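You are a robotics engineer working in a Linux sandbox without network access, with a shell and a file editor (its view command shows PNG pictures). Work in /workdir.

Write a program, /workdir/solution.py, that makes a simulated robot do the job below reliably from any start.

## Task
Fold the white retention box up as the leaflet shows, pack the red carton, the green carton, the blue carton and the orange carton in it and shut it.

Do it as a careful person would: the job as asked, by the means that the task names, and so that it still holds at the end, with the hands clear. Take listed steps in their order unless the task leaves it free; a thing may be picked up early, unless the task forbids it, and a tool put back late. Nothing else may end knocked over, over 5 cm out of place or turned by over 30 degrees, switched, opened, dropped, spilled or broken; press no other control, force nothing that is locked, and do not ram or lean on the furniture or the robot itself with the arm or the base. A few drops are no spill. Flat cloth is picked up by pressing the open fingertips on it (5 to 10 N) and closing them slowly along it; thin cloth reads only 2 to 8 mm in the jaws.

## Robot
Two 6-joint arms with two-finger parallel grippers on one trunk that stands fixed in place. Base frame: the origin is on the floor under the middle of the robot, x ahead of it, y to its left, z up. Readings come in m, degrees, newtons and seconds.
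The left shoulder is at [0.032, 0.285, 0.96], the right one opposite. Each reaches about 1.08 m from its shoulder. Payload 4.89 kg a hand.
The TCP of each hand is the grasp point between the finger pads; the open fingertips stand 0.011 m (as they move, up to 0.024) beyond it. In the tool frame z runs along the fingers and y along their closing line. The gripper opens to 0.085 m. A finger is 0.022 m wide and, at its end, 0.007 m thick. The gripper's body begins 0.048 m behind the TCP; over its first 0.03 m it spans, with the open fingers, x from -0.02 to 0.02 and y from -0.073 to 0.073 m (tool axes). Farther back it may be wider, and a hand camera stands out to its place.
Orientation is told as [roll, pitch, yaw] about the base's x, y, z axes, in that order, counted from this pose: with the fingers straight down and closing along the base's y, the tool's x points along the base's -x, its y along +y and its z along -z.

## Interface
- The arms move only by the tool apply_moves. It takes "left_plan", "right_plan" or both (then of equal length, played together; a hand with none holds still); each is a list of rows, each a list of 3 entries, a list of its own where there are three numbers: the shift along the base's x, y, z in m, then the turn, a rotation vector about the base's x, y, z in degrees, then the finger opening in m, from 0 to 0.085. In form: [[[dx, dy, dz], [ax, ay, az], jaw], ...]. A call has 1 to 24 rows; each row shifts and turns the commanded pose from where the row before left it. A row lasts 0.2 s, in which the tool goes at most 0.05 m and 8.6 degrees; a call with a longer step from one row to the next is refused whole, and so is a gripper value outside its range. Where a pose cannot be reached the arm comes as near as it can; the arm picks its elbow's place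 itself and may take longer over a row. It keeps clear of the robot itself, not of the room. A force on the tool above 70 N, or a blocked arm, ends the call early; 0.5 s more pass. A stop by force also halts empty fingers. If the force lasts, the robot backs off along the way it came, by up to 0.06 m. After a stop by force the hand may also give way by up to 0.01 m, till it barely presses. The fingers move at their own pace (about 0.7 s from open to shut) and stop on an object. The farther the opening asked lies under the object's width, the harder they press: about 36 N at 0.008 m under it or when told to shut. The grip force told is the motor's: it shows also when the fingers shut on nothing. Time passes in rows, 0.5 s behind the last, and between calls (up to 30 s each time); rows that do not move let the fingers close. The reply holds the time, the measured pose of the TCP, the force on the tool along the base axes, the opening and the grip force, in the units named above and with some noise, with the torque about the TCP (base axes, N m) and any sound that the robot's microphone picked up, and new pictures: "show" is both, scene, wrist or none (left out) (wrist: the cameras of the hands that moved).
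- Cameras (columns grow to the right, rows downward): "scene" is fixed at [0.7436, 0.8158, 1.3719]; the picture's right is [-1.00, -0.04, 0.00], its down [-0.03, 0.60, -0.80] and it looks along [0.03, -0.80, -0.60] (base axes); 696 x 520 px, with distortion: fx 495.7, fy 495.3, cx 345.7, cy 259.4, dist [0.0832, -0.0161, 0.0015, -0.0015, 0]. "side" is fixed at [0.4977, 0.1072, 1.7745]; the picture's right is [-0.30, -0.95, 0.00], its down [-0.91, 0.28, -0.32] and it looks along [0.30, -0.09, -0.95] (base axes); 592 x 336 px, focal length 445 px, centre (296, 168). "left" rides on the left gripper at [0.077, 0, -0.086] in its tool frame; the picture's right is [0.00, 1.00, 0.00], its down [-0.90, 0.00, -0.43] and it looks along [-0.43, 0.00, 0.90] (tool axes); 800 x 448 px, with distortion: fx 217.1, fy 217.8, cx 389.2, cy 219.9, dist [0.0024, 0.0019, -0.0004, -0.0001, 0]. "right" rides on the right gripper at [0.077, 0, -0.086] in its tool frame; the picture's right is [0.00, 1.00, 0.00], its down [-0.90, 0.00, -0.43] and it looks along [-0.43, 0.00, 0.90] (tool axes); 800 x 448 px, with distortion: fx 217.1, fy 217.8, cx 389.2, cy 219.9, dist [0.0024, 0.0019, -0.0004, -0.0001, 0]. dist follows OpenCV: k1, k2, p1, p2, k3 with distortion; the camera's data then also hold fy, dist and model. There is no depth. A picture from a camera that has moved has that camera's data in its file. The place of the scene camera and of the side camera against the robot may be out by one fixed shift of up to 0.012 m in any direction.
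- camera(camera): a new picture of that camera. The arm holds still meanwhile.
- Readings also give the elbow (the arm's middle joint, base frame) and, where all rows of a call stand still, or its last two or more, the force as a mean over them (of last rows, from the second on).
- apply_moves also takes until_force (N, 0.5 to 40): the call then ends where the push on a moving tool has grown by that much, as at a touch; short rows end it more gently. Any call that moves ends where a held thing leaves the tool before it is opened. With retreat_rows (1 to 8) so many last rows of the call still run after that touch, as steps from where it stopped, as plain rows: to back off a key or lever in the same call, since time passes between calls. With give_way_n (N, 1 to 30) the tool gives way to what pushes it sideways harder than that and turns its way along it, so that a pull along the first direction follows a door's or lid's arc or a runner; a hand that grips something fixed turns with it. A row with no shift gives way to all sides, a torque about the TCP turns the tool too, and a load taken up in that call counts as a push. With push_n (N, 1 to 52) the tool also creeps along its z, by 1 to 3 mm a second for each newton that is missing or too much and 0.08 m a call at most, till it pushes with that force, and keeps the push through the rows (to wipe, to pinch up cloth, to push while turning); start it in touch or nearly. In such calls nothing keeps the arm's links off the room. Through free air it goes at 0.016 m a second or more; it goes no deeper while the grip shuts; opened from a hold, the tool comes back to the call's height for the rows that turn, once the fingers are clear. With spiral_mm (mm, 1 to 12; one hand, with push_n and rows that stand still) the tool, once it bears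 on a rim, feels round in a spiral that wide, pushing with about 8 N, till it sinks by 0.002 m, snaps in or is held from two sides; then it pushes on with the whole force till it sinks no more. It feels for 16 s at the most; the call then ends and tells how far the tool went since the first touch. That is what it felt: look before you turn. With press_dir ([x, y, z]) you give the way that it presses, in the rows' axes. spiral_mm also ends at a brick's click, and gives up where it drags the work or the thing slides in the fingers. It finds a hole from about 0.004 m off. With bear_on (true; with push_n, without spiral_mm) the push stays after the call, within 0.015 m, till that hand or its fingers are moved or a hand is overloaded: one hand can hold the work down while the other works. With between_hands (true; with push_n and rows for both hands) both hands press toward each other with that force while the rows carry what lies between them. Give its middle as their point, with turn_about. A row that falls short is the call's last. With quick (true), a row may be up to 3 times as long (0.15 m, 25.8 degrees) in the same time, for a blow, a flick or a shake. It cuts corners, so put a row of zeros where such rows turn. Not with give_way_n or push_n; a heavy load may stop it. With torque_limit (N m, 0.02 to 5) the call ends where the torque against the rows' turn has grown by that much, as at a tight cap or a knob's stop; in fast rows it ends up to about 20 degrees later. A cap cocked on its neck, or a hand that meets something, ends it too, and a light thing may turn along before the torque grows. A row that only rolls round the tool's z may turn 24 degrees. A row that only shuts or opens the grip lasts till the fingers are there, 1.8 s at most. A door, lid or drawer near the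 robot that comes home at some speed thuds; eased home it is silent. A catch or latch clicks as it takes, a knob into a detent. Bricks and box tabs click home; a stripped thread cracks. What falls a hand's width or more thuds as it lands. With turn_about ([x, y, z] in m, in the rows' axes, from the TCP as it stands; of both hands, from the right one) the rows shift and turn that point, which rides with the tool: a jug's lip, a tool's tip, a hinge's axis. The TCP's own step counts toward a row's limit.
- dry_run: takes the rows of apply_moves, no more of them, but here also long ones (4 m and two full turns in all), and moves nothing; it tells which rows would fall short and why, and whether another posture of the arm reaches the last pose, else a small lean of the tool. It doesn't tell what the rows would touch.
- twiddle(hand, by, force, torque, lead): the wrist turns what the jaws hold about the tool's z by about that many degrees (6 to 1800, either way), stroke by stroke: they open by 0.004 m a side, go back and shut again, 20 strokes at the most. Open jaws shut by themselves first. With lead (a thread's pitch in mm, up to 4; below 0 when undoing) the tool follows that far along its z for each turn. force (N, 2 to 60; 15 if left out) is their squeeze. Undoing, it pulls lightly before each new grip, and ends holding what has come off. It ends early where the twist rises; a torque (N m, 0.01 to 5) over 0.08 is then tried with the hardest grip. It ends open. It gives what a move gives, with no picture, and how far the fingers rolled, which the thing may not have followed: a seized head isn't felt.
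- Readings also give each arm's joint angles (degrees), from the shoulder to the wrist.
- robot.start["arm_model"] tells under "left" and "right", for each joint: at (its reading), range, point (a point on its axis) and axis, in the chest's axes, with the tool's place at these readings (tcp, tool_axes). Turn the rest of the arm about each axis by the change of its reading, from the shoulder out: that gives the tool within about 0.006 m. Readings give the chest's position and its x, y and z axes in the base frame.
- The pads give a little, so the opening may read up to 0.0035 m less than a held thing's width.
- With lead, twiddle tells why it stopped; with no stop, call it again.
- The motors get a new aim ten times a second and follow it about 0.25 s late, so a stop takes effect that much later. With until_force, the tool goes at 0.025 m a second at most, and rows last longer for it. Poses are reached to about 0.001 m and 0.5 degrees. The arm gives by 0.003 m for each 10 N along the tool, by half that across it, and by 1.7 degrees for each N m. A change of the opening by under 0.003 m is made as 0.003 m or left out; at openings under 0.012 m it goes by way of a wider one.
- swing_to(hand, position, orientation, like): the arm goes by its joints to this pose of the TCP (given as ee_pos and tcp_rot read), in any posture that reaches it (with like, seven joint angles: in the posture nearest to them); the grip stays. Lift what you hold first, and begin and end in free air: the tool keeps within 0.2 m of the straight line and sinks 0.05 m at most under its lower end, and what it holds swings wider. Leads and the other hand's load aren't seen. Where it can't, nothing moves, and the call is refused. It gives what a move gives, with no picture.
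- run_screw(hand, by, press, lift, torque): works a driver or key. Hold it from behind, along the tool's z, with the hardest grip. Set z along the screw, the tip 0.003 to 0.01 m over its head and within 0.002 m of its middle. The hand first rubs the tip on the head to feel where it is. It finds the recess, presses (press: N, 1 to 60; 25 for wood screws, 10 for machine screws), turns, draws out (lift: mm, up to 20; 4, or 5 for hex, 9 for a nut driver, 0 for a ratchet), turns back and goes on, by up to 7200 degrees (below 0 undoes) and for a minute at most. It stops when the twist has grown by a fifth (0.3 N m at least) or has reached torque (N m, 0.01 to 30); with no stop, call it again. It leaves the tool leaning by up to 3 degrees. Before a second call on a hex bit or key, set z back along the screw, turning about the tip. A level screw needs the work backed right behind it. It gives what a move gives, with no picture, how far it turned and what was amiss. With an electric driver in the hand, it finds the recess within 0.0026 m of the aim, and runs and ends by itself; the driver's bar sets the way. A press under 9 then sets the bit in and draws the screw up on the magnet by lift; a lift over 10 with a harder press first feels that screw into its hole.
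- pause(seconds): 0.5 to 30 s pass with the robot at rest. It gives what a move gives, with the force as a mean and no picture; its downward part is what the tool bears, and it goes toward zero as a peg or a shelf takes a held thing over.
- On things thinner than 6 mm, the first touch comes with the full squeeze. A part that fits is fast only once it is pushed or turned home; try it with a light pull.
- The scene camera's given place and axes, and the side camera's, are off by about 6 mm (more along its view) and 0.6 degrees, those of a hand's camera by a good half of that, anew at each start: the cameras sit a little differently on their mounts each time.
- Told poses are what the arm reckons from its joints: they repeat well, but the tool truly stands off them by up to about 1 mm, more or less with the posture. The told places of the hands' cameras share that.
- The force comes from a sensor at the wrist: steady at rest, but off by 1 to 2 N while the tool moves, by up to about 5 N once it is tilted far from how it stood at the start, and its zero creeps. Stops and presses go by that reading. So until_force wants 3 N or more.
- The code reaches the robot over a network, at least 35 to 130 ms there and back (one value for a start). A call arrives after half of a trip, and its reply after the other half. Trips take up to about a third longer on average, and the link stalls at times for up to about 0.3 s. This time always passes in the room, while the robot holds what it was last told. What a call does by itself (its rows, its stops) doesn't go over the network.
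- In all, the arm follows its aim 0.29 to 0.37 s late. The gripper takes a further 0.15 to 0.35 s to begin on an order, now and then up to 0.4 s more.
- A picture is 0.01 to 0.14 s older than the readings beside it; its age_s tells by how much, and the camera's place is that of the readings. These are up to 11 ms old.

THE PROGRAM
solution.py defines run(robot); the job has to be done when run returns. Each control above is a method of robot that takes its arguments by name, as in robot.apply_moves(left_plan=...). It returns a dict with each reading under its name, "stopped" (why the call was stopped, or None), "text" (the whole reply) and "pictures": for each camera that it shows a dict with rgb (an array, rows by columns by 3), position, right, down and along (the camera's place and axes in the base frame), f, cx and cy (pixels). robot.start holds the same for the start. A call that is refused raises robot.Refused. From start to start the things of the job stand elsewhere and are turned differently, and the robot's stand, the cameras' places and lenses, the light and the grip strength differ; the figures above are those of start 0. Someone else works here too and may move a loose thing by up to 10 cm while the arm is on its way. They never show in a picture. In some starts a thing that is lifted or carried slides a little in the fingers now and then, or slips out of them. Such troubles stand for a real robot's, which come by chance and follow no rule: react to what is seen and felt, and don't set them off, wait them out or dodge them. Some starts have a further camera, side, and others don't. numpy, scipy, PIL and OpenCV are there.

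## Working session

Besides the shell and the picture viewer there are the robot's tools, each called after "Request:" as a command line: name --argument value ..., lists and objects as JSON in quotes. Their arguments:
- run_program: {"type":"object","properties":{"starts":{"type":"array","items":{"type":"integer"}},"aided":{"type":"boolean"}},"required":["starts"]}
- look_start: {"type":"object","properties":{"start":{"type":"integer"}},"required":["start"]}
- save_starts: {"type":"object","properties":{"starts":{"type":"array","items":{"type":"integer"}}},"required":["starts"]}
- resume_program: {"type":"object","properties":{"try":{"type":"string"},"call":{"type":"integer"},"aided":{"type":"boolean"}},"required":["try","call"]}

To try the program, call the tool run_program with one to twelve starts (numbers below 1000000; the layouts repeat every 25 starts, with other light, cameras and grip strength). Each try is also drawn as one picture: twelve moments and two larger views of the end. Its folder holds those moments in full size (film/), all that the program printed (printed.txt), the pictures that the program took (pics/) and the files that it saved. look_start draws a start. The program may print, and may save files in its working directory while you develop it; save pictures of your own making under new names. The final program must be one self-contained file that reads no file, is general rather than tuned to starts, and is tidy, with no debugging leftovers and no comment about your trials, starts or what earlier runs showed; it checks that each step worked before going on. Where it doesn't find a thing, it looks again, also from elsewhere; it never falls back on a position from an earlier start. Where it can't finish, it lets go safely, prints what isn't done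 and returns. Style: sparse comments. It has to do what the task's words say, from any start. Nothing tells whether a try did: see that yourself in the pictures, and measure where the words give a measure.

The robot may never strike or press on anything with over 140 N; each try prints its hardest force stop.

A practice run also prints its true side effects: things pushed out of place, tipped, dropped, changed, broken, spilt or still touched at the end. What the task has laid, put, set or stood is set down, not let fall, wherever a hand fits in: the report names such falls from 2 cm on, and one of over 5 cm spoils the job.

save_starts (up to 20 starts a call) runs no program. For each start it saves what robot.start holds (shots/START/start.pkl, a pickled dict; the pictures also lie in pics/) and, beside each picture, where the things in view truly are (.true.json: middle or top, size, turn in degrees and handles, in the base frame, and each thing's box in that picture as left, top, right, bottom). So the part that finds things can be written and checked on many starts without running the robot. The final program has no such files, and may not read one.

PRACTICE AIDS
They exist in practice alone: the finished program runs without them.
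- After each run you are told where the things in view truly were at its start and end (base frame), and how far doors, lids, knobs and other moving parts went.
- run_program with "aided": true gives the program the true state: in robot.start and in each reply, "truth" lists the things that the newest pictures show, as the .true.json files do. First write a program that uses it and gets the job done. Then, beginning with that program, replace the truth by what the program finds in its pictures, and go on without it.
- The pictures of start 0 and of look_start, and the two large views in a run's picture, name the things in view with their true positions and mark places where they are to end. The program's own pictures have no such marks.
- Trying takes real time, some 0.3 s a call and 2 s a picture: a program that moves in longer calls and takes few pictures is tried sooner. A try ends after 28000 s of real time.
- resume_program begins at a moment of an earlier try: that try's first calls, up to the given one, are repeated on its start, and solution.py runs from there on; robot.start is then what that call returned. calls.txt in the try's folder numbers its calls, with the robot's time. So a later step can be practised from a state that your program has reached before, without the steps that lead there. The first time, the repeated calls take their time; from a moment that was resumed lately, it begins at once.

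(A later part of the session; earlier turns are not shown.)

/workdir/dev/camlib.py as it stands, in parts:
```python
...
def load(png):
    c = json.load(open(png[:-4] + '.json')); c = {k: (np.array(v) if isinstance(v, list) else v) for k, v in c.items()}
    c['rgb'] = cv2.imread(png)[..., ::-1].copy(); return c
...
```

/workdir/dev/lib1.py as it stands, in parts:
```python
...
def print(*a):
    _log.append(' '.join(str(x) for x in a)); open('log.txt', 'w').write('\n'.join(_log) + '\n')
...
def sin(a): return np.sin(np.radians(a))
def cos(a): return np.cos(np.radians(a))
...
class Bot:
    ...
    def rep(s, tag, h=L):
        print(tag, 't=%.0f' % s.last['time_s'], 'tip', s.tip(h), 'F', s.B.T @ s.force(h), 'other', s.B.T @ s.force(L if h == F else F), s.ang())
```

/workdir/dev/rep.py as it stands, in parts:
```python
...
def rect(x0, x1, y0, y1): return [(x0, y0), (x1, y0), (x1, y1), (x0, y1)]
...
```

```bash
cd /workdir/dev; cat m2.py m3.py; for f in r8.py r9.py; do echo "--- $f"; cat $f; done; ls -lt | head -30
```

```text
class Lid:
    """The lid's own frame at these two crease angles: x across, u from the lid's crease, n off its inner face."""
    def __init__(s, b, beta, theta=0):
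        s.b = b; s.G = rv(beta + theta - 90, 0, 0); s.o = vec(0, 76.5 + 53.2 * cos(beta), 1.5 + 53.2 * sin(beta))
    def point(s, x, u, n): return s.o + s.G @ vec(x, -n, u)
    def at(s, x, u, n, R, jaw=0, off=(0, 0)): return s.b.at(s.point(x, u, n), s.G @ R, jaw, off)
def wing_fork(b, sx, beta, top=105):
    lid = Lid(b, beta)
    def W(a, jaw, u=106, lead=0, n=0): return lid.at(sx * (87 + 33 * cos(a)), u, 33 * sin(a) + n, tool(180 - sx * (a + lead), 0, -12 * sin(a)), jaw)
    b.go({L: [W(0, 70, 215)]}, still=2); b.go({L: [W(0, 70), W(0, 6)]}, still=2); b.rep('fork %.1f' % b.width(L))
    b.go({L: [W(a, 6, lead=6) for a in np.linspace(0, top, 15)[1:]]}, still=2); b.rep('wing'); dwell(b, 1.5)
    b.go({L: [W(a, 6, lead=k) for a, k in steps(6, (top, 6), (60, 0))[1:]] + [W(60, 25)]}, still=2)
    b.go({L: [W(60, 25, 215)]}); b.rep('wing rest')
def flap_fork(b, beta, top=105, rest=60):
    lid = Lid(b, beta)
    def W(a, jaw, out=0, lead=0):
        R = rv(a + lead, 0, 0) @ tool(180, -30); w = vec(-25, 143, 0) + vec(0, cos(a), sin(a)) * 24 + out * vec(-sin(30), cos(a) * cos(30), sin(a) * cos(30))
        return lid.at(*w, R, jaw)
    b.go({L: [W(0, 60, 45)]}, still=2); b.go({L: [W(0, 60), W(0, 6)]}, still=2); b.rep('fork %.1f' % b.width(L))
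    b.go({L: [W(a, 6, lead=6) for a in np.linspace(0, top, 15)[1:]]}, still=2); b.rep('flap'); dwell(b, 1.5)
    b.go({L: [W(a, 6, lead=k) for a, k in steps(6, (top, 6), (rest, 0))[1:]] + [W(rest, 25)]}, still=2)
    b.go({L: [W(rest, 25, 45)]}); b.rep('flap rest')
def wing_press(b, sx, beta, top=155):
    def W(beta, x, n, lean): return b.at(Lid(b, beta).point(sx * x, 85, n), tool(180, sx * lean), 0, (sx * 11, 0))
    def on(a, depth=11): return 87 + (44.7 - depth) * cos(a) + 1.5 * sin(a), (44.7 - depth) * sin(a) - 1.5 * cos(a)
    b.go({L: [W(beta, 130, 100, 8), W(beta, 130, 20, 8)]})
    b.go({L: [W(beta, 108, 20, 8), W(beta, 80, 30, 8)]}, step=8, still=1); b.rep('upright')
    b.go({L: [W(a, 80, 30, 8) for a in np.linspace(beta, 0, 7)[1:]]}, still=1); b.rep('down')
    b.go({L: [W(0, *on(a), 5) for a in np.linspace(112, top, 7)]}, still=2); b.rep('pressed'); dwell(b, 3)
    b.go({L: [W(0, *on(a), 5) for a in np.linspace(top, 110, 5)[1:]] + [W(15, 82, 30, 8), W(15, 115, 30, 8), W(15, 115, 110, 8)]}); b.rep('press rest')
def beta(b): return b.truth['white retention box back wall']['now']
def step8(b):
    b.go({L: [b.at(vec(-170, 280, 200), tool(180, -30, 30))]})
    wing_fork(b, -1, beta(b)); b.cam(L); wing_fork(b, 1, beta(b)); b.cam(L)
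    b.go({L: [Lid(b, beta(b)).at(0, 240, 20, tool(180))]}); flap_fork(b, beta(b)); b.cam(L)
def raise_lid(b):
    b.go({L: [b.at(vec(-150, 240, 130), tool(180, -30, 10))]})
    lift(b, L, 1, 76.5, 170, -88.5, 92)
def chain(W, n, *keys): return [W(*k) for k in np.concatenate([np.linspace(p, q, n + 1)[1:] for p, q in zip(keys, keys[1:])])]
def shut(b, late=False):
    def W(beta, theta, u, x, lx, ly, gap=0):
        lid = Lid(b, beta, theta)
        return touch(b, lid.point(x, u, -1.5 - gap), lid.G[:, 1], tool(90, lx, ly))
    def lower(t0, t1):
        b.go({L: [W(90, t, 50, 0, 0, max(80 - t, 12)) for t in np.linspace(t0, t1, 2 + abs(t1 - t0) // 4)[1:]]}, still=1, show='both'); b.rep('lid %d' % t1)
    def pusher(f, h): return b.at(vec(0, 76.5 - f, 54.6 + h), tool(-90, 0, -10), 0, (-11, 0))
    if not late:
        ledge = tool(-90, 0, -45)
        b.go({F: [b.at(vec(-15, -90, 120), ledge), b.at(vec(-15, -73, 64), ledge, 0, (11, 0))]})
        b.go({F: [b.by(F, vec(0, 0, 0))]}, still=3, push_n=35, bear_on=True, press_dir=DOWN); b.rep('ledge', F); b.look()
        a = beta(b)
        b.go({L: [W(a, 0, 110, -140, -55, 0, 10), W(a, 0, 110, -74, -55, 0, 28)]}, show='both')
        b.go({L: chain(W, 8, (a, 0, 110, -74, -55, 0, 15), (90, 0, 100, -74, -50, 10, 0))}, still=1, show='both'); b.rep('up')
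        b.go({L: chain(W, 5, (90, 0, 100, -74, -50, 10), (90, 10, 80, -68, -30, 35), (90, 28, 50, 0, 0, 48))}, still=1, show='both'); b.rep('28')
        lower(28, 42); lower(42, 53)
    b.go({F: [b.by(F, vec(0, 0, 18))]}, step=6); b.rep('free', F); b.go({F: [b.by(F, vec(0, -50, 5))]}); b.cam(L); b.rep('free'); b.look()
    lower(53, 68)
    b.go({F: [pusher(195, 18), pusher(172, 14)]}, show='both'); b.rep('pusher', F)
    for f, h in ((162, 10), (150, 6), (138, 5)):
        b.go({F: [pusher(f, h)]}, step=3, still=1, show='both'); b.rep('flap', F)
    lower(68, 79)
    b.go({F: [pusher(160, 8)]}, step=8); b.rep('flap free', F)
    lower(79, 89)
    b.go({F: [b.at(vec(0, -90, 105), tool(-90, 0, -20)), b.at(vec(0, -52, 90), tool(-90, 0, -20))]})
    b.go({L: [b.by(L, vec(0, 30, 60))]}); b.rep('L off')
    b.go({F: [b.at(vec(0, -52, 59.5), tool(-90, 0, -20))]}, step=3, still=2, show='both'); b.rep('home', F); dwell(b, 2)
    b.go({F: [b.by(F, vec(0, 0, 60))]}, step=5, show='both'); b.rep('off', F); dwell(b, 10); b.cam(F); b.rep('end', F)
--- r8.py
def run(robot):
    try: job(robot)
    except Halt: pass
def job(robot):
    b = Bot(robot); b.look()
    if b.pose(F)[0][2] > 900:
        hold(b, F, 10, -10, tool(-90, 0, -18)); b.go({L: [b.at(vec(-120, 256, 110), tool(180, -55))]})
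    step8(b)
    for sx in (-1, 1): wing_press(b, sx, beta(b)); b.cam(L)
--- r9.py
def run(robot):
    try: job(robot)
    except Halt: pass
def job(robot):
    b = Bot(robot); b.look()
    if b.pose(F)[0][2] > 900: hold(b, F, 10, -10, tool(-90, 0, -18))
    raise_lid(b); b.cam(L); b.go({F: [b.by(F, vec(0, 0, 110))]}); b.look()
    b.go({L: [b.at(vec(-170, 220, 120), tool(90, -60))]})
    shut(b)
total 156
-rw-r--r-- 1 agent agent   138 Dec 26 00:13 r10.py
-rw-r--r-- 1 agent agent  2274 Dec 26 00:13 m3.py
-rw-r--r-- 1 agent agent 20300 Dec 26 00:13 rep.py
-rw-r--r-- 1 agent agent  3839 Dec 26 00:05 log.txt
-rw-r--r-- 1 agent agent   291 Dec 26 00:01 q.py
-rw-r--r-- 1 agent agent   317 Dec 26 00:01 r9.py
-rw-r--r-- 1 agent agent   309 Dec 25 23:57 r8.py
-rw-r--r-- 1 agent agent  2776 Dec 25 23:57 m2.py
-rw-r--r-- 1 agent agent   157 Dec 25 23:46 r7.py
-rw-r--r-- 1 agent agent  8904 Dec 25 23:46 m1.py
-rw-r--r-- 1 agent agent   454 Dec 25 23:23 t2.py
-rw-r--r-- 1 agent agent  1283 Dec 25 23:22 r5.py
-rw-r--r-- 1 agent agent   309 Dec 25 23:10 r4.py
-rw-r--r-- 1 agent agent   258 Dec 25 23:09 r6.py
-rw-r--r-- 1 agent agent   697 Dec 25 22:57 bodyfit.py
-rw-r--r-- 1 agent agent   233 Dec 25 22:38 r1.py
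-rw-r--r-- 1 agent agent   672 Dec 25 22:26 r3.py
-rw-r--r-- 1 agent agent   971 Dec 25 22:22 r2.py
-rw-r--r-- 1 agent agent  5096 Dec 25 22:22 lib1.py
-rw-r--r-- 1 agent agent   258 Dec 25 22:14 fl.py
-rw-r--r-- 1 agent agent   300 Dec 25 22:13 t1.py
-rw-r--r-- 1 agent agent  3417 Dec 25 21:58 fitgeo.py
-rw-r--r-- 1 agent agent   843 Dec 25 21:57 camlib.py
-rw-r--r-- 1 agent agent  1075 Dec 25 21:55 e6.py
-rw-r--r-- 1 agent agent  4538 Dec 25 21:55 lib0.py
-rw-r--r-- 1 agent agent  2122 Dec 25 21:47 e5.py
-rw-r--r-- 1 agent agent  1276 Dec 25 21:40 e4.py
-rw-r--r-- 1 agent agent  1778 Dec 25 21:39 e3.py
-rw-r--r-- 1 agent agent  1768 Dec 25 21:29 e2.py
```

```bash
cd /workdir/dev; cat rep.py; cat t2.py fl.py
```

```text
"""My own rough stand-in for the robot and the blank, for checking motion geometry offline."""
import numpy as np, mujoco, cv2, sys, os
from scipy.spatial.transform import Rotation as Rot
from scipy.spatial import ConvexHull
import kin
R0 = np.diag([-1., 1., -1.]); T = 0.003; ZT = 0.74
def mir(P): return [(-x, y) for x, y in P]
def flip(P): return [(x, -y) for x, y in P]
def rect(x0, x1, y0, y1): return [(x0, y0), (x1, y0), (x1, y1), (x0, y1)]
EAR = [(94.5, 73.2), (142.5, 73.2), (142.5, 112.5), (132.5, 132.4), (94.5, 132.4)]
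WING = [(87, 136), (95.8, 138), (104.7, 143.7), (113.3, 153), (121.5, 165.3), (129.4, 181), (131.7, 190), (131.7, 248.5), (87, 266)]
PAN = {'base': (None, None, None, rect(-91.4, 91.4, -76.5, 76.5), 0),
       'right side': ('base', (91.4, 0), (0, -1), rect(91.4, 144.4, -73.2, 73.2), 146), 'left side': ('base', (-91.4, 0), (0, 1), rect(-144.4, -91.4, -73.2, 73.2), 146),
       'right back ear': ('right side', (118, 73.2), (1, 0), EAR, 48), 'left back ear': ('left side', (-118, 73.2), (1, 0), mir(EAR), 48),
       'right front ear': ('right side', (118, -73.2), (-1, 0), flip(EAR), 48), 'left front ear': ('left side', (-118, -73.2), (-1, 0), mir(flip(EAR)), 48),
       'front wall': ('base', (0, -76.5), (-1, 0), rect(-92, 92, -129.6, -76.5), 183), 'wall top': ('front wall', (0, -129.6), (-1, 0), rect(-88.5, 88.5, -136.4, -129.6), 177),
       'inner wall': ('wall top', (0, -136.4), (-1, 0), [(-88.3, -136.4), (88.3, -136.4), (85.5, -186.6), (-85.5, -186.6)], 176),
       'back wall': ('base', (0, 76.5), (1, 0), rect(-91.4, 91.4, 76.5, 129.7), 183), 'lid': ('back wall', (0, 129.7), (1, 0), rect(-87, 87, 129.7, 272.7), 174),
       'right lid wing': ('lid', (87, 201), (0, -1), WING, 130), 'left lid wing': ('lid', (-87, 201), (0, 1), mir(WING), 130),
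       'lid flap': ('lid', (0, 272.7), (1, 0), [(-82.5, 272.7), (82.5, 272.7), (70.7, 317.5), (-70.7, 317.5)], 165)}
COL = {'red': (.7, .1, .08), 'green': (.05, .45, .2), 'blue': (.08, .15, .6), 'orange': (.85, .35, .05)}
def s(v): return ' '.join('%.6g' % x for x in np.ravel(v))
class Refused(Exception): pass
class Sim:
    Refused = Refused
    def __init__(S, box=(0.749, -0.095, -2), cartons=None, edge=0.58, ela=16, ty=1.62, mu=0.6, mut=0.5, lock=True, hands=None, pics=False, init=None):
        S.ela = np.radians(ela); S.lock = lock; S.pics = pics; A = []; X = []; S.nm = 0
        def mesh(V): S.nm += 1; A.append(f'<mesh name="m{S.nm}" vertex="{s(V)}"/>'); return f'type="mesh" mesh="m{S.nm}"'
        def panel(n, o):
            par, pv, ax, P, L = PAN[n]; pv = np.array(pv or (0, 0)) / 1000; P = np.array(P) / 1000 - pv
            g = f'<geom name="{n}" {mesh([(x, y, z) for x, y in P for z in (-T / 2, T / 2)])} density="150" rgba=".85 .84 .8 1" friction="{mut}" contype="1" conaffinity="7"/>'
            kids = ''.join(panel(k, pv) for k in PAN if PAN[k][0] == n)
            if par is None: return f'<body name="{n}" pos="{box[0]} {box[1]} {ZT + T / 2}" euler="0 0 {box[2]}"><freejoint name="base"/>{g}{kids}</body>'
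            return f'<body name="{n}" pos="{s(pv - o)} 0"><joint name="{n}" axis="{s(ax)} 0" stiffness="{ty * L / 1000 / S.ela}" damping="{L * 1e-4}" armature="3e-5" range="-60 175"/>{g}{kids}</body>'
        def bar(a, b, w, t):
            a, b = np.array(a), np.array(b); d = (b - a) / np.linalg.norm(b - a) * t / 2; n = np.array([-d[1], d[0]])
            return mesh([(x, *p) for p in (a + n, a - n, b + n, b - n, a - d * .8, b + d * .8) for x in (-w, w)])
        EQ = []; AC = []; hands = hands or {'left': (0.54, 0.2, 1.04), 'right': (0.56, -0.3, 1.03)}
        for h, ct, ca in (('left', 2, 5), ('right', 4, 3)):
            G = f'rgba=".1 .1 .1 1" contype="{ct}" conaffinity="{ca}" friction="{mu}" priority="1"'; F = ''
            for k in (1, -1):
                F += f'''<body pos="0 {k * .0132} -.0775" gravcomp="1"><joint name="{h}{k}a" axis="{k} 0 0" armature="2e-3" damping=".3"/><geom name="{h} link{k}" {bar((0, 0), (k * .037, .044), .0195, .011)} {G} mass=".03"/>
<body pos="0 {k * .037} .044" gravcomp="1"><joint name="{h}{k}b" axis="{-k} 0 0" armature="1e-3"/><geom name="{h} pad{k}" type="box" size=".011 .0035 .01875" pos="0 {-k * .0042} .0258" {G.replace('.1 .1 .1', '.25 .25 .25')} mass=".03"/>
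<geom name="{h} foll{k}" {mesh([(x, k * y, z) for x in (-.0075, .0075) for y, z in ((-.004, -.005), (-.004, .03), (.001, .03), (.005, .008), (.023, -.003), (.02, -.012))])} {G} mass=".02"/></body></body>
<body pos="0 {k * .0306} -.0835" gravcomp="1"><joint name="{h}{k}c" axis="{k} 0 0" armature="1e-3"/><geom name="{h} drv{k}" {bar((0, 0), (k * .0315, -.0038), .0075, .011)} {G} mass=".01"/><geom name="{h} cpl{k}" {bar((k * .0315, -.0038), (k * .0376, .0435), .0135, .011)} {G} mass=".02"/></body>'''
                EQ += [f'<joint joint1="{h}{k}{j}" joint2="{h}1a" solref=".003 1" solimp=".99 .999 .001"/>' for j in 'abc' if (k, j) != (1, 'a')]
            p = s(hands[h])
            X.append(f'''<body name="{h}m" mocap="true" pos="{p}" quat="0 0 1 0"/><body name="{h}" pos="{p}" quat="0 0 1 0" gravcomp="1"><freejoint name="{h}"/><inertial pos="0 0 0" mass="2" diaginertia=".02 .02 .02"/>
<geom name="{h} body" type="cylinder" size=".0375 .028" pos="0 0 -.112" {G}/><geom name="{h} palm" type="box" size=".02 .03 .011" pos="0 0 -.075" {G}/><geom name="{h} wrist" type="cylinder" size=".041 .07" pos="0 0 -.21" {G}/>
<geom name="{h} cam" type="box" size=".014 .018 .014" pos=".084 0 -.101" euler="0 -25 0" {G}/><geom name="{h} stalk" type="box" size=".025 .005 .004" pos=".055 0 -.12" {G}/>{F}</body>''')
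            EQ.append(f'<weld body1="{h}m" body2="{h}" solref="-250 -12" solimp=".9 .9 .001" torquescale="1"/>')
            AC.append(f'<position name="{h}" joint="{h}1a" kp="120" forcerange="-4 4"/>')
        for j in ('front wall', 'wall top', 'inner wall'): EQ.append(f'<joint name="lock {j}" joint1="{j}" polycoef="1.5708 0 0 0 0" active="false" solref=".004 1" solimp=".99 .999 .001"/>')
        cartons = cartons or {'red': (0.802, 0.389, -116), 'green': (0.9, 0.381, 128), 'blue': (0.67, -0.389, -167), 'orange': (0.922, -0.333, 96)}
        for n, c in cartons.items(): X.append(f'<body name="{n}" pos="{c[0]} {c[1]} {ZT + .0105}" euler="0 0 {c[2]}"><freejoint/><geom name="{n}" type="box" size=".033 .018 .0105" mass=".02" rgba="{s(COL[n])} 1" friction="{mut}" contype="1" conaffinity="7"/></body>')
        B = panel('base', None); EX = ''
        xml = f'''<mujoco><compiler angle="degree"/><option timestep="0.001" cone="elliptic" impratio="30" noslip_iterations="2" integrator="implicitfast"/><default><geom solref=".003 1" solimp=".99 .998 .001"/></default><asset>{''.join(A)}</asset><worldbody>
<geom name="table" type="box" size=".4 1 .02" pos="{edge + .4} 0 {ZT - .02}" rgba=".36 .38 .38 1" friction="{mut}" contype="1" conaffinity="7"/>{B}{''.join(X)}</worldbody>
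<contact>{EX}<exclude body1="front wall" body2="inner wall"/></contact><equality>{''.join(EQ)}</equality><actuator>{''.join(AC)}</actuator></mujoco>'''
        m = S.m = mujoco.MjModel.from_xml_string(xml); d = S.d = mujoco.MjData(m); m.dof_armature[:3] = .15; m.dof_armature[3:6] = 1e-3; m.dof_armature[6:20] = 3e-4; mujoco.mj_setConst(m, d); mujoco.mj_forward(m, d)
        S.names = [m.joint(i + 1).name for i in range(14)]; S.ja = np.array([m.joint(n).qposadr[0] for n in S.names]); S.cartons = cartons; S.peak = np.zeros(14); S.len = np.array([PAN[n][4] for n in S.names]) / 146
        assert [m.joint(i + 1).name for i in range(14)] == S.names or print([m.joint(i + 1).name for i in range(14)])
        S.H = ('left', 'right'); S.aim = {h: S.pose(h) for h in S.H}; S.lag = {h: S.pose(h) for h in S.H}; S.jaw = {h: .085 for h in S.H}; S.jw = dict(S.jaw); S.bear = {h: None for h in S.H}
        S.own = np.array([0 if m.geom(g).name.startswith('left ') and m.geom(g).name not in PAN else 1 if m.geom(g).name.startswith('right ') and m.geom(g).name not in PAN else -1 for g in range(m.ngeom)])
        S.F = np.zeros((2, 3)); S.touch = {}; S.locked = False; S.frames = []; S.every = None; S.minq = {}; S.faces = None; S.calls = 0; S.fmax = 0; S.sound = None
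        for n, (peak, now) in (init or {}).items():
            for i, k in enumerate(S.names):
                if k.endswith(n): S.peak[i] = peak; d.qpos[S.ja[i]] = m.qpos_spring[S.ja[i]] = np.radians(now)
        S.run(0.2); S.start = S.read(None, 'both')
    def pose(S, h): b = S.d.body(h); return b.xpos.copy(), b.xmat.reshape(3, 3).copy()
    def width(S, h): return max(0., 2 * (.0055 + .0575 * np.sin(np.radians(40.06) - S.d.joint(h + '1a').qpos[0])))
    def run(S, t):
        m, d = S.m, S.d; f6 = np.zeros(6)
        for _ in range(round(t / .01)):
            for i, h in enumerate(S.H):
                p, R = S.aim[h]
                if S.bear[h] is not None:
                    n, F = S.bear[h]; p = p + n * np.clip((F + S.F[i] @ n) * .0015, -.02, .02) * .01; S.aim[h] = (p, R)
                q, Q = S.lag[h]; q = q + (p - q) * .09; Q = Rot.from_rotvec(Rot.from_matrix(R @ Q.T).as_rotvec() * .09).as_matrix() @ Q if abs(R - Q).max() > 1e-5 else Q; S.lag[h] = (q, Q)
                d.mocap_pos[i] = q; mujoco.mju_mat2Quat(d.mocap_quat[i], Q.ravel())
                S.jw[h] += np.clip(S.jaw[h] - S.jw[h], -.0012, .0012); w = S.jw[h] - (0.004 if S.jw[h] < .0005 else 0); d.ctrl[i] = np.radians(40.06) - np.arcsin((w / 2 - .0055) / .0575)
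            for _ in range(5):
                mujoco.mj_step(m, d, 2); q = d.qpos[S.ja]
            r = m.qpos_spring[S.ja]; S.peak = np.maximum(S.peak, np.degrees(q)); r = r + np.maximum(.65 * (q - .175) - r, 0) * .012 + np.minimum(q + .2 + np.maximum(r, 0) * 1.5 - r, 0) * .012; m.qpos_spring[S.ja] = r
            m.jnt_stiffness[1:15] = S.len * np.interp(S.peak, [0, 10, 20, 35, 60, 85, 104, 180], [1.2, 1.2, .85, .65, .4, .22, .15, .13])
            if S.lock and not S.locked and (abs(np.degrees(q[6:9]) - 90) < 12).all() and abs(np.degrees(q[6:9]).sum() - 270) < 9:
                S.locked = True; d.eq_active[-3:] = 1; S.sound = 'a click'
            F = np.zeros((2, 3))
            for c in range(d.ncon):
                k = d.contact[c]; a, b = S.own[k.geom1], S.own[k.geom2]
                if a < 0 and b < 0: continue
                mujoco.mj_contactForce(m, d, c, f6); f = k.frame.reshape(3, 3).T @ f6[:3]
                if a >= 0: F[a] -= f
                if b >= 0: F[b] += f
                n = (m.geom(k.geom1).name, m.geom(k.geom2).name)
                if f6[0] > .2 and not any('pad' in x for x in n): S.touch[n] = max(S.touch.get(n, (0,)), (round(float(f6[0]), 1), round(d.time, 1)))
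            S.F += (F - S.F) * .4; S.fmax = max(S.fmax, np.linalg.norm(S.F, axis=1).max())
            if S.every and round(d.time * 100) % round(S.every * 100) == 0: S.frames.append((d.time, d.geom_xpos.copy(), d.geom_xmat.copy()))
    def clear(S, poses):
        C = {}
        for h in S.H:
            p, R = poses[h]; q = kin.ik(h, p, R)
            if q is None or (q < kin.LO).any() or (q > kin.HI).any(): return -1, f'{h} joints {q}'
            P = kin.fk(h, q, True)[2]; L = lambda a, b, r: [(*(a + (b - a) * t), r) for t in np.linspace(0, 1, 6)]
            up = P[6] - R[:, 2] * .05; w1 = P[5] + (P[5] - P[6]) * .5; w0 = P[4] + (P[4] - P[5]) * .4
            C[h] = np.array(L(P[1], P[2], .06) + L(P[3], P[4], .045) + L(w0, P[5], .043) + L(w1, P[6], .043) + L(up, p - R[:, 2] * .15, .04))
            low = (C[h][:30, 2] - C[h][:30, 3] - ZT)[C[h][:30, 0] > .52]
            if len(low) and low.min() < .01: return -1, f'{h} arm at the table'
            S.minq[h] = min(S.minq.get(h, 99), q[2])
        a, b = C['left'], C['right']
        return (np.linalg.norm(a[:, None, :3] - b[None, :, :3], axis=2) - a[:, None, 3] - b[None, :, 3]).min(), 'arms meet'
    def apply_moves(S, left_plan=None, right_plan=None, show=None, until_force=None, push_n=None, press_dir=None, bear_on=False, **kw):
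        plans = {h: p for h, p in zip(S.H, (left_plan, right_plan)) if p}; stop = None; extra = {}; S.calls += 1
        n = len(next(iter(plans.values())))
        if not 1 <= n <= 24 or any(len(p) != n or any(np.linalg.norm(r[0]) > .05 or np.linalg.norm(r[1]) > (24 if np.linalg.norm(np.cross(r[1], S.pose(h)[1][:, 2])) < .3 else 8.6) or not 0 <= r[2] <= .085 for r in p) for h, p in plans.items()): raise Refused('rows')
        for h in S.H:
            if h in plans: S.bear[h] = None
        F0 = S.F.copy()
        if push_n:
            for h in plans: S.bear[h] = (np.array(press_dir, float) / np.linalg.norm(press_dir) if press_dir is not None else S.aim[h][1][:, 2].copy(), push_n)
            for _ in range(60):
                if all(-S.F[S.H.index(h)] @ S.bear[h][0] > push_n * .8 for h in plans): break
                S.run(.05)
        for i in range(n):
            nxt = {h: (S.aim[h][0] + plans[h][i][0], Rot.from_rotvec(np.radians(plans[h][i][1])).as_matrix() @ S.aim[h][1]) if h in plans else S.aim[h] for h in S.H}
            c, why = S.clear(nxt); S.gap = min(getattr(S, 'gap', 1), c)
            if c < 0.005: extra[next(iter(plans)) + ' hand out of reach, approached as far as the arm can'] = f'row {i + 1} {why} {c:.3f}'; break
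            k = max([10] + [int(np.linalg.norm(p[i][0]) / .025 / .02) for p in plans.values() if until_force])
            for h in plans: S.jaw[h] = plans[h][i][2]
            for _ in range(k):
                for h in plans: S.aim[h] = (S.aim[h][0] + np.array(plans[h][i][0]) / k, Rot.from_rotvec(np.radians(plans[h][i][1]) / k).as_matrix() @ S.aim[h][1])
                S.run(.02)
                for h in plans:
                    j = S.H.index(h)
                    if np.linalg.norm(S.F[j]) > 70: stop = f'stopped in row {i + 1} ({h} hand): the force on the tool passed its limit'
                    if until_force and np.linalg.norm(S.F[j] - F0[j]) > until_force: stop = f'stopped in row {i + 1} ({h} hand): the force on the tool changed by as much as was asked'
                if stop: break
            if np.linalg.norm(S.pose('left')[0] - S.pose('right')[0]) < .25:
                g = min((round(mujoco.mj_geomDistance(S.m, S.d, a, b, .05, None) or 1, 4), S.m.geom(a).name, S.m.geom(b).name, round(S.d.time)) for a in np.flatnonzero(S.own == 0) for b in np.flatnonzero(S.own == 1))
                S.hgap = min(getattr(S, 'hgap', (1,)), g)
            if stop:
                for h in plans: S.aim[h] = S.lag[h] = S.pose(h)
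                break
            if all(not np.any(p[i][0]) and not np.any(p[i][1]) for p in plans.values()):
                for _ in range(16):
                    if all(abs(S.jaw[h] - S.jw[h]) < 1e-6 for h in plans): break
                    S.run(.1)
        S.run(.6)
        if not bear_on:
            for h in plans: S.bear[h] = None
        o = S.read(stop, show, plans); o.update(extra); S.run(.15); return o
    def pause(S, seconds): S.run(seconds); return S.read(None)
    def camera(S, camera): o = S.read(None); o['pictures'] = {camera: S.picture(camera)} if S.pics else {camera: None}; return o
    def picture(S, c):
        if c in S.H:
            p, R = S.pose(c); o = dict(position=p + R @ [.077, 0, -.086], right=R[:, 1], down=R @ [-.9023, 0, -.4311], along=R @ [-.4311, 0, .9023], f=217.1, cx=389.2, cy=219.9); size = (800, 448)
        else: o = look([.7436, .8158, 1.3719], [.77, 0, .75], 495., (696, 520)) if c == 'scene' else look([.5, .1, 1.77], [.8, 0, .74], 445., (592, 336)); size = (696, 520) if c == 'scene' else (592, 336)
        o['rgb'] = S.render(o, size, skip=(c + ' cam', c + ' stalk')); o['age_s'] = .03; return o
    def read(S, stop, show=None, moved=('left', 'right')):
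        o = {'stopped': stop, 'text': '', 'time_s': round(S.d.time, 1), 'pictures': {}}
        if S.sound: o['sound'] = S.sound; S.sound = None
        for i, h in enumerate(S.H):
            p, R = S.pose(h); q = kin.ik(h, p, R)
            o.update({h + '_ee_pos': p.round(4).tolist(), h + '_tcp_rot': Rot.from_matrix(R @ R0).as_euler('xyz', degrees=True).round(2).tolist(), h + '_contact_force': S.F[i].round(1).tolist(), h + '_ft_torque': [0, 0, 0], h + '_width': round(S.width(h), 4), h + '_finger_force': 0., h + '_joint angles': np.insert(q if q is not None else np.zeros(6), 2, 0).tolist()})
        if show and S.pics:
            for c in ([] if show == 'scene' else list(moved)) + ([] if show == 'wrist' else ['scene']): o['pictures'][c] = S.picture(c)
        def thing(n, b):
            b = S.d.body(b); R = b.xmat.reshape(3, 3); return dict(name=n, centre=b.xpos.round(4).tolist(), yaw=round(np.degrees(np.arctan2(R[1, 0], R[0, 0])), 1), tilt=round(np.degrees(np.arccos(min(1, R[2, 2])))))
        o['truth'] = [thing('white retention box', 'base')] + [thing(n + ' carton', n) for n in S.cartons] + [dict(name='white retention box ' + n, now=round(np.degrees(S.d.qpos[a]), 1)) for n, a in zip(S.names, S.ja)]
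        return o
    def render(S, c, size, state=None, skip=()):
        m = S.m
        if S.faces is None:
            S.faces = []
                z = m.geom_size[g]; t = m.geom_type[g]
                if t == 7: a = m.mesh_vertadr[m.geom_dataid[g]]; V = m.mesh_vert[a:a + m.mesh_vertnum[m.geom_dataid[g]]].astype(float)
                elif t == 6: V = np.array([(x, y, w) for x in (-1, 1) for y in (-1, 1) for w in (-1, 1)]) * z
                else: V = np.array([(z[0] * np.cos(a), z[0] * np.sin(a), w * z[1]) for a in np.arange(12) * np.pi / 6 for w in (-1, 1)])
                for e in np.unique(ConvexHull(V).equations.round(3), axis=0):
                    P = V[abs(V @ e[:3] + e[3] - (V @ e[:3] + e[3]).max()) < 3e-4]
                    if len(P) < 3: continue
                    u = P[0] - P.mean(0); v = np.cross(e[:3], u); S.faces.append((g, P[np.argsort(np.arctan2((P - P.mean(0)) @ v, (P - P.mean(0)) @ u))], e[:3]))
        xp, xm = state or (S.d.geom_xpos, S.d.geom_xmat); W, H = size; img = np.full((H, W, 3), 150, np.uint8); zb = np.zeros((H, W), np.float32); C = np.array([c['right'], c['down'], c['along']])
        for g, P, n in S.faces:
            if m.geom(g).name in skip: continue
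            R = xm[g].reshape(3, 3); X = (P @ R.T + xp[g] - c['position']) @ C.T; nw = R @ n; nc = C @ nw; d0 = nc @ X[0]
            if d0 >= -1e-6 or X[:, 2].max() < .02: continue
            if X[:, 2].min() < .02:
                Y = []
                for a, b in zip(X, np.roll(X, -1, 0)):
                    if a[2] >= .02: Y.append(a)
                    if (a[2] >= .02) != (b[2] >= .02): Y.append(a + (b - a) * (.02 - a[2]) / (b[2] - a[2]))
                X = np.array(Y)
            uv = X[:, :2] / X[:, 2:] * c['f'] + [c['cx'], c['cy']]; a = np.clip(uv.min(0).astype(int) - 1, 0, size); b = np.clip(uv.max(0).astype(int) + 2, 0, size)
            if (b <= a).any(): continue
            u, v = np.arange(a[0], b[0], dtype='f4')[None], np.arange(a[1], b[1], dtype='f4')[:, None]; k = np.ones((b[1] - a[1], b[0] - a[0]), bool)
            for p, q in zip(uv, np.roll(uv, -1, 0)): k &= (q[0] - p[0]) * (v - p[1]) - (q[1] - p[1]) * (u - p[0]) <= 0
            iz = (nc[0] * (u - c['cx']) / c['f'] + nc[1] * (v - c['cy']) / c['f'] + nc[2]) / d0; Z = zb[a[1]:b[1], a[0]:b[0]]; k &= iz > Z; Z[k] = iz[k]
            col = m.geom_rgba[g, :3] * (.62 + .3 * nw @ [.45, .25, .85]); img[a[1]:b[1], a[0]:b[0]][k] = np.clip(col * 255 + (25 * nw @ [.3, .6, .7] + 15 if S.own[g] >= 0 else 0), 0, 255)
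        return img
    def film(S, path, eye, at, times, cols=4, size=(480, 360), f=520):
        ims = []
        for t in times:
            tt, xp, xm = min(S.frames, key=lambda a: abs(a[0] - t)); im = S.render(look(eye, at, f, size), size, (xp, xm)); cv2.putText(im, '%.1f' % tt, (4, 16), 0, .5, (255, 255, 0)); ims.append(im)
        while len(ims) % cols: ims.append(ims[0] * 0)
        cv2.imwrite(path, np.vstack([np.hstack(ims[i:i + cols]) for i in range(0, len(ims), cols)])[..., ::-1])
def look(eye, at, f, size):
    z = np.subtract(at, eye); z /= np.linalg.norm(z); x = np.cross(z, [0, 0, 1]); x /= np.linalg.norm(x)
    return dict(position=np.array(eye, float), right=x, down=np.cross(z, x), along=z, f=f, cx=size[0] / 2, cy=size[1] / 2)
def play(files, **kw):
    S = Sim(**kw); S.every = 0.2; ns = {}; exec(compile(''.join(open(f).read() for f in files), 'prog', 'exec'), ns); S.ns = ns
    return S, ns
import rep, time, numpy as np, pickle, sys
S, ns = rep.play(sys.argv[1].split(), **{**dict(mu=1.0, mut=0.3, box=(0.685,-0.05,0)), **(eval('dict(%s)' % sys.argv[2]) if len(sys.argv) > 2 else {})}); t = time.time(); ns['run'](S); print('%.0f s sim, gap %.3f' % (S.d.time, S.gap), S.touch, getattr(S, 'hgap', None), {k: round(float(v)) for k, v in S.minq.items()})
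print(open('log.txt').read()[:9000])
pickle.dump(S.frames, open('../tmp/frames.pkl', 'wb'))
import rep, pickle, sys, numpy as np
S = rep.Sim(box=(0.68,0,0)); S.frames = pickle.load(open('../tmp/frames.pkl', 'rb'))
a = [eval(x) for x in sys.argv[1:]]
S.film('../tmp/a.png', a[0], a[1], np.linspace(*a[2]), size=(400,300), f=a[3] if len(a)>3 else 450)
```

```bash
cd /workdir/dev; cat camlib.py fitgeo.py kin.py; cat ../mont ../last; ls ../runs; ls ../runs/*031*
```

```text
import numpy as np, cv2, json, glob, os
from scipy.spatial.transform import Rotation as Rot
def load(png):
    c = json.load(open(png[:-4] + '.json')); c = {k: (np.array(v) if isinstance(v, list) else v) for k, v in c.items()}
    c['rgb'] = cv2.imread(png)[..., ::-1].copy(); return c
def proj(c, P):
    R = np.array([c['right'], c['down'], c['along']]); X = (P - c['position']) @ R.T
    z = np.maximum(X[..., 2], 1e-3); x = X[..., 0] / z; y = X[..., 1] / z; k1, k2, p1, p2, k3 = c.get('dist', np.zeros(5)); r = np.minimum(x * x + y * y, 8)
    g = 1 + k1 * r + k2 * r * r + k3 * r ** 3
    return np.stack([(x * g + 2 * p1 * x * y + p2 * (r + 2 * x * x)) * c['f'] + c['cx'], (y * g + p1 * (r + 2 * y * y) + 2 * p2 * x * y) * c.get('fy', c['f']) + c['cy']], -1)
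def lastrun(): return max(glob.glob('/workdir/runs/*'), key=os.path.getmtime)
from camlib import *
from scipy.optimize import least_squares
from scipy.ndimage import map_coordinates
np.set_printoptions(precision=2,suppress=True,linewidth=200)
d='/workdir/runs/011_start19'; fs=sorted(f for f in glob.glob(d+'/pics/*.png') if '/000' not in f and '001_left' not in f and '009_right' not in f)
C=[load(f) for f in fs]; H=[0 if 'left' in f else 1 for f in fs]
G=[cv2.GaussianBlur(c['rgb'].astype('f4').mean(2),(0,0),0.7) for c in C]
# half outline, counter-clockwise for +X half
V=np.array([(0,-184.5),(33,-184.5),(35,-187.5),(63,-187.5),(65,-184.5),(84.5,-184.5),(88,-129.6),(91.4,-129.6),(91.4,-80),
 (93.5,-74),(93.5,-132),(130,-132),(143,-108),(143,-73.2),(144.5,-73.2),(144.5,73.2),(143,73.2),(143,108),(130,132),(93.5,132),(93.5,74),(91.4,80),(91.4,129.7),(87,129.7),(87,134),(96,135.5),(105,141),(113,151),(120,164),(125,178),(127,195),(127,250),(87,266.5),(87,272.7),(82,272.7),(70,316.7),(0,316.7),
 (31,-72),(31,-67.5),(66,-67.5),(66,-72)],float)
E=[(i,i+1) for i in range(36) if i not in (8,20)]+[(37,38),(38,39),(39,40),(40,37)]
def cam(c,m):
    c=dict(c); R=np.array([c['right'],c['down'],c['along']]); c['position']=c['position']+m[:3]/1000@R
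    R=Rot.from_rotvec(np.radians(m[3:])).as_matrix()@R; c['right'],c['down'],c['along']=R; return c
def world(p,Q):
    a=np.radians(p[2]); B=np.array([[np.cos(a),-np.sin(a)],[np.sin(a),np.cos(a)]]); return np.c_[(Q@B.T+p[:2])/1000,np.full(len(Q),0.743)]
x=np.r_[749,-95,-1.85,np.zeros(12),np.zeros(V.size)]
I,J,T,S=[],[],[],[]
for i,j in E:
    L=np.linalg.norm(V[i]-V[j]); n=max(1,int(L/2))
    for t in (np.arange(n)+.5)/n:
        if min(t,1-t)*L>0.9:
            for s in (1,-1): I.append(i);J.append(j);T.append(t);S.append(s)
I,J,T,S=map(np.array,(I,J,T,S))
def pts(x,dt=0):
    W=V+x[15:].reshape(-1,2); Q=W[I]*(1-T-dt)[:,None]+W[J]*(T+dt)[:,None]; Q[:,0]*=S; return world(x,Q)
for it,rng in enumerate((12,8,5,3,3,2,2)):
    obs=[]
    for c,h,g in zip(C,H,G):
        cc=cam(c,x[3+6*h:9+6*h]); u=proj(cc,pts(x)); t=proj(cc,pts(x,0.01))-u; t/=np.linalg.norm(t,axis=1)[:,None]+1e-12
        n=np.c_[-t[:,1],t[:,0]]*S[:,None]
        k=np.arange(-rng-2,rng+2.01,0.25); P=u[:,None]+n[:,None]*k[None,:,None]
        v=map_coordinates(g,[P[...,1],P[...,0]],order=1); gr=v[:,:-8]-v[:,8:]; gr=gr[:,4:-4]
        if it==0 and c is C[0]: print('sign',np.mean(gr.max(1)),np.mean((-gr).max(1)))
        a=np.clip(gr.argmax(1),1,gr.shape[1]-2); r=np.arange(len(a)); m=gr[r,a]
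        off=k[8:-8][a]+0.125*(gr[r,a-1]-gr[r,a+1])/np.minimum(gr[r,a-1]-2*m+gr[r,a+1],-1e-6)
        ok=(m>15)&(u[:,0]>15)&(u[:,0]<785)&(u[:,1]>15)&(u[:,1]<250)&(abs(off)<rng-0.3)&(v.max(1)>110)
        obs.append((ok,u+n*off[:,None],n))
    free=15 if it<3 else len(x)
    def res(y):
        z=x.copy(); z[:free]=y; P=pts(z); out=[]
        for c,h,(ok,u,n) in zip(C,H,obs): out.append(((proj(cam(c,z[3+6*h:9+6*h]),P[ok])-u[ok])*n[ok]).sum(1))
        return np.r_[np.concatenate(out),z[15:]*0.3,z[3:15]*0.05]
    r=least_squares(res,x[:free],loss='soft_l1',f_scale=0.4,max_nfev=12); x[:free]=r.x
    print(it,[o[0].sum() for o in obs],np.median(abs(r.fun)),x[:15])
W=V+x[15:].reshape(-1,2); print([tuple(np.round(w,1).tolist()) for w in W])
k=2; im=cv2.resize(C[k+1]['rgb'],None,fx=2,fy=2); k=3
for u in proj(cam(C[k],x[3+6*H[k]:9+6*H[k]]),pts(x)): cv2.circle(im,(round(u[0]*2+.5),round(u[1]*2+.5)),1,(255,0,0),-1)
cv2.imwrite('../tmp/a.png',im[:700,300:1400,::-1])
import numpy as np
from scipy.spatial.transform import Rotation as Rot
LO = np.array([-170, -95, 2, -66, -170, -175.]); HI = np.array([170, 112, 164, 273, 170, 175.])
M = np.diag([1., -1., 1.])
def _r(ax, a): return Rot.from_rotvec(np.array(ax, float) * a).as_matrix()
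def fk(h, q, pts=False):
    q = np.radians(q)
    R = _r([0, 0, -1], q[0]); b = np.array([0.06, 0.42, 0.96]); P = [b, b + R @ [0, -0.138, 0]]
    R = R @ _r([0, 1, 0], q[1]); P.append(b + R @ [0, -0.138, 0.425]); p = b + R @ [0, -0.007, 0.425]; P.append(p)
    R = R @ _r([0, 1, 0], q[2]); p = p + R @ [0, 0, 0.392]; P.append(p)
    p = p + R @ [0, -0.127, 0]; P.append(p)
    R = R @ _r([0, -1, 0], q[3]) @ _r([0, 1, 0], 0); p = p + R @ [0.1, 0, 0] if False else p
    R = _r([0, 0, -1], q[0]) @ _r([0, 1, 0], q[1] + q[2] - q[3]); p = p + R @ [0.1, 0, 0]; P.append(p)
    R = R @ _r([1, 0, 0], q[4] - np.pi / 2) @ _r([0, 0, 1], q[5]) @ np.diag([-1., 1, -1]); p = p + R[:, 2] * 0.242; P.append(p)
    if h == 'right': p = M @ p; R = M @ R @ M; P = [M @ x for x in P]
    return (p, R, P) if pts else (p, R)
def ik(h, p, R, flip=False):
    if h == 'right': p = M @ p; R = M @ R @ M
    w = p - R[:, 2] * 0.242 - [0.06, 0.42, 0.96]
    r = np.hypot(w[0], w[1])
    if r < 0.14: return None
    q1 = -(np.arctan2(w[1], w[0]) + np.arcsin(0.134 / r))
    c, s = np.cos(q1), np.sin(q1); A = np.array([[c, s, 0], [-s, c, 0], [0, 0, 1]])
    B = A.T @ R @ np.diag([-1., 1, -1]); w = A.T @ w
    e = np.arcsin(np.clip(-B[1, 2], -1, 1)); t = np.arctan2(B[0, 2], B[2, 2]); q6 = np.arctan2(B[1, 0], B[1, 1])
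    if flip: e = -np.pi - e; t += np.pi; q6 = (q6 + 2 * np.pi) % (2 * np.pi) - np.pi
    x = w[0] - 0.1 * np.cos(t); z = w[2] + 0.1 * np.sin(t); d2 = x * x + z * z
    c3 = (d2 - 0.425 ** 2 - 0.392 ** 2) / (2 * 0.425 * 0.392)
    if abs(c3) > 1: return None
    q3 = np.arccos(c3); q2 = np.arctan2(x, z) - np.arctan2(0.392 * np.sin(q3), 0.425 + 0.392 * c3)
    return np.degrees([q1, q2, q3, q2 + q3 - t, e + np.pi / 2, q6])
def ok(h, p, R, m=0):
    q = ik(h, np.array(p, float), R)
    return q is not None and (q >= LO + m).all() and (q <= HI - m).all()
#!/usr/bin/env python
import sys, glob, cv2, numpy as np, os
d = max(glob.glob('/workdir/runs/*'), key=os.path.getmtime)
pat = sys.argv[1]; crop = eval(sys.argv[2]) if len(sys.argv) > 2 else None; cols = int(sys.argv[3]) if len(sys.argv) > 3 else 4; sc = float(sys.argv[4]) if len(sys.argv) > 4 else 1
fs = sorted(glob.glob(pat if pat.startswith('/') else d + '/pics/' + pat + '.png'))
if len(sys.argv) > 5: fs = eval('fs' + sys.argv[5])
ims = []
for f in fs:
    im = cv2.imread(f)
    if crop: im = im[crop[1]:crop[3], crop[0]:crop[2]]
    im = cv2.resize(im, None, fx=sc, fy=sc, interpolation=cv2.INTER_AREA if sc < 1 else cv2.INTER_CUBIC)
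    im = (255 * (im / 255.) ** 0.7).astype(np.uint8); cv2.putText(im, os.path.basename(f)[:-4], (3, 14), 0, .45, (0, 255, 255)); ims.append(im)
H = max(i.shape[0] for i in ims); W = max(i.shape[1] for i in ims)
ims = [cv2.copyMakeBorder(i, 0, H - i.shape[0], 0, W - i.shape[1], 0) for i in ims]
while len(ims) % cols: ims.append(ims[0] * 0)
cv2.imwrite('/workdir/tmp/a.png', np.vstack([np.hstack(ims[i:i + cols]) for i in range(0, len(ims), cols)]))
#!/bin/bash
d=$(ls -dt /workdir/runs/* | head -1); echo $d; date; cut -c1-${1:-230} $d/log.txt
003_start19
004_start19
005_start19
006_start19
007_start19
008_start19
009_start19
010_start19
011_start19
012_start19
013_start19
014_start19
015_start19
016_start19
017_start19
018_start19
019_start19
020_start19
021_start19
022_start19
023_start19
024_start19
025_start19
026_start19
027_start19
028_start19
029_start19
030_start19
031_start19
calls.txt
film
film.png
log.txt
pics
printed.txt
solution.py
```

View /workdir/tmp/a.png

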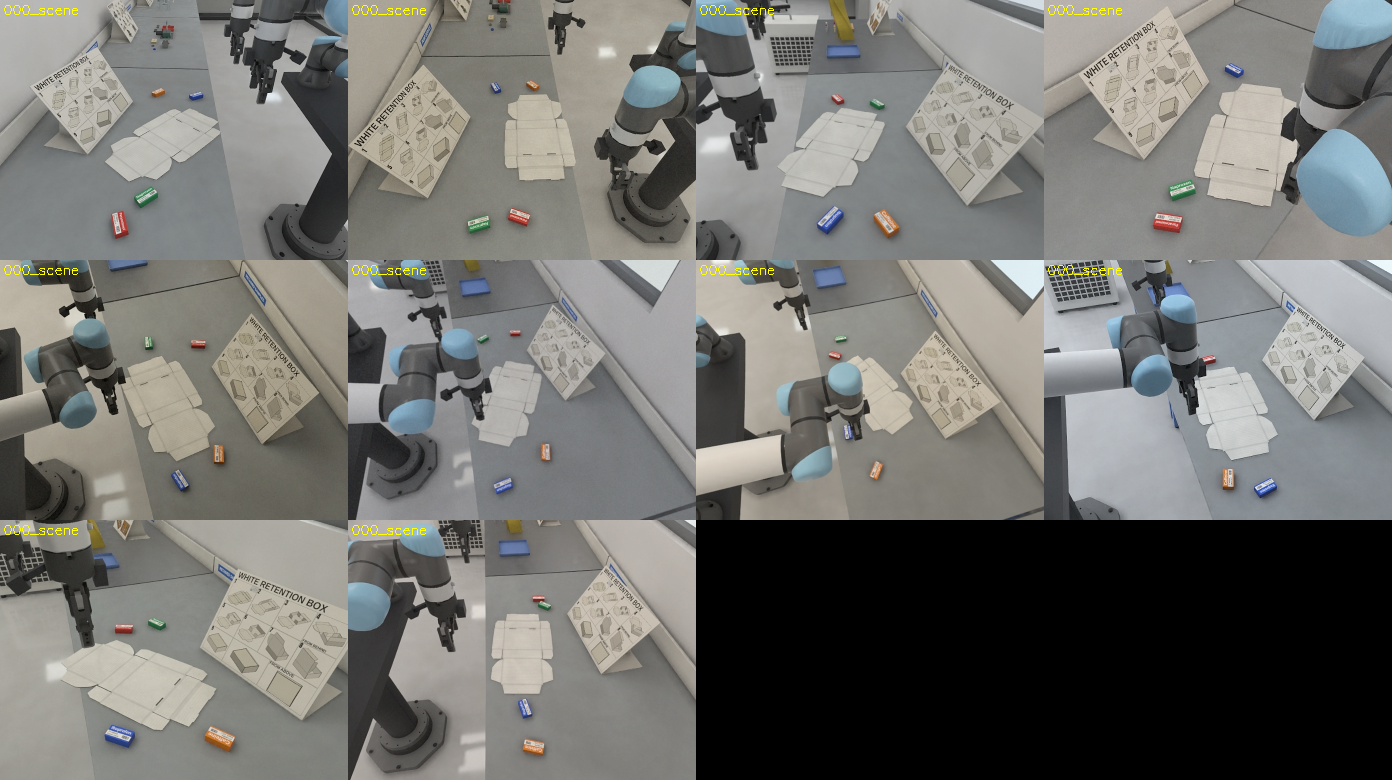

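```bash
cd /workdir/dev; cat > lay.py <<'EOF'
import json, glob, numpy as np, cv2
def layout(s):
    T = {}
    for f in glob.glob(f'/workdir/shots/{s}/pics/*.true.json'):
        t = json.load(open(f)); t = t.get('things', t) if isinstance(t, dict) else t
        for x in t: T[x['name']] = x
    return T
if __name__ == '__main__':
    import rep
    T = layout(19); print([(k, {a: b for a, b in v.items() if a != 'name'}) for k, v in T.items() if 'retention box ' not in k])
    ims = []
    for s in range(25):
        T = layout(s); im = np.full((170, 310, 3), 60, np.uint8)
        px = lambda P: np.round(np.c_[155 - P[:, 1] / 4.2, 170 - (P[:, 0] - 500) / 4.2] * 16).astype(int)
        def poly(P, c, yaw, col):
            a = np.radians(yaw); B = np.array([[np.cos(a), -np.sin(a)], [np.sin(a), np.cos(a)]]); cv2.fillPoly(im, [px(np.array(P) @ B.T + np.array(c[:2]) * 1000)], col, cv2.LINE_AA, 4)
        b = T['white retention box']
        for p in rep.PAN.values(): poly(p[3], b['centre'], b['yaw'], (220, 220, 220))
        for n, col in rep.COL.items():
            c = T.get(n + ' carton')
            if c: poly(rep.rect(-33, 33, -18, 18), c['centre'], c['yaw'], tuple(int(255 * x) for x in col[::-1]))
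        for k, v in T.items():
            if 'leaflet' in k:
                c = v.get('centre', v.get('middle')); poly(rep.rect(-v['size'][0] * 500, v['size'][0] * 500, -v['size'][1] * 500, v['size'][1] * 500), c, v.get('yaw', 0), (150, 170, 170))
        for y in (420, -420): cv2.circle(im, tuple((px(np.array([[60, y]]))[0] // 16).tolist()), int(875 / 4.2), (0, 200, 200))
        cv2.putText(im, str(s), (3, 14), 0, .5, (0, 255, 255)); im[-1] = 0; im[:, -1] = 0; ims.append(im)
    cv2.imwrite('../tmp/a.png', np.vstack([np.hstack(ims[i:i + 5]) for i in range(0, 25, 5)]))
EOF
python lay.py; ls ../runs/031_start19/pics | head -8; tail -3 ../runs/031_start19/calls.txt | cut -c1-200
```

```text
[('white retention box', {'centre': [0.749, -0.095, 0.741], 'size': [0.183, 0.153, 0.003], 'yaw': -2.0, 'tilt': 0, 'foot_top_z': [0.74, 0.743], 'box': [234, 222, 323, 297]}), ('red carton', {'centre': [0.802, 0.389, 0.75], 'size': [0.066, 0.036, 0.021], 'yaw': -116.0, 'tilt': 0, 'foot_top_z': [0.74, 0.761], 'box': [516, 279, 527, 290]}), ('green carton', {'centre': [0.833, 0.281, 0.75], 'size': [0.066, 0.036, 0.021], 'yaw': 128.0, 'tilt': 0, 'foot_top_z': [0.74, 0.761], 'box': [438, 281, 473, 311]}), ('blue carton', {'centre': [0.67, -0.389, 0.75], 'size': [0.066, 0.036, 0.021], 'yaw': -167.0, 'tilt': 0, 'foot_top_z': [0.74, 0.761], 'box': [92, 213, 145, 251]}), ('orange carton', {'centre': [0.922, -0.333, 0.75], 'size': [0.066, 0.036, 0.021], 'yaw': 96.0, 'tilt': 0, 'foot_top_z': [0.74, 0.761], 'box': [178, 314, 217, 333]})]
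219_left.json
219_left.png
220_right.json
220_right.png
221_left.json
221_left.png
224_left.json
224_left.png
187 437.2 s apply_moves
188 447.8 s pause
189 447.9 s camera
```

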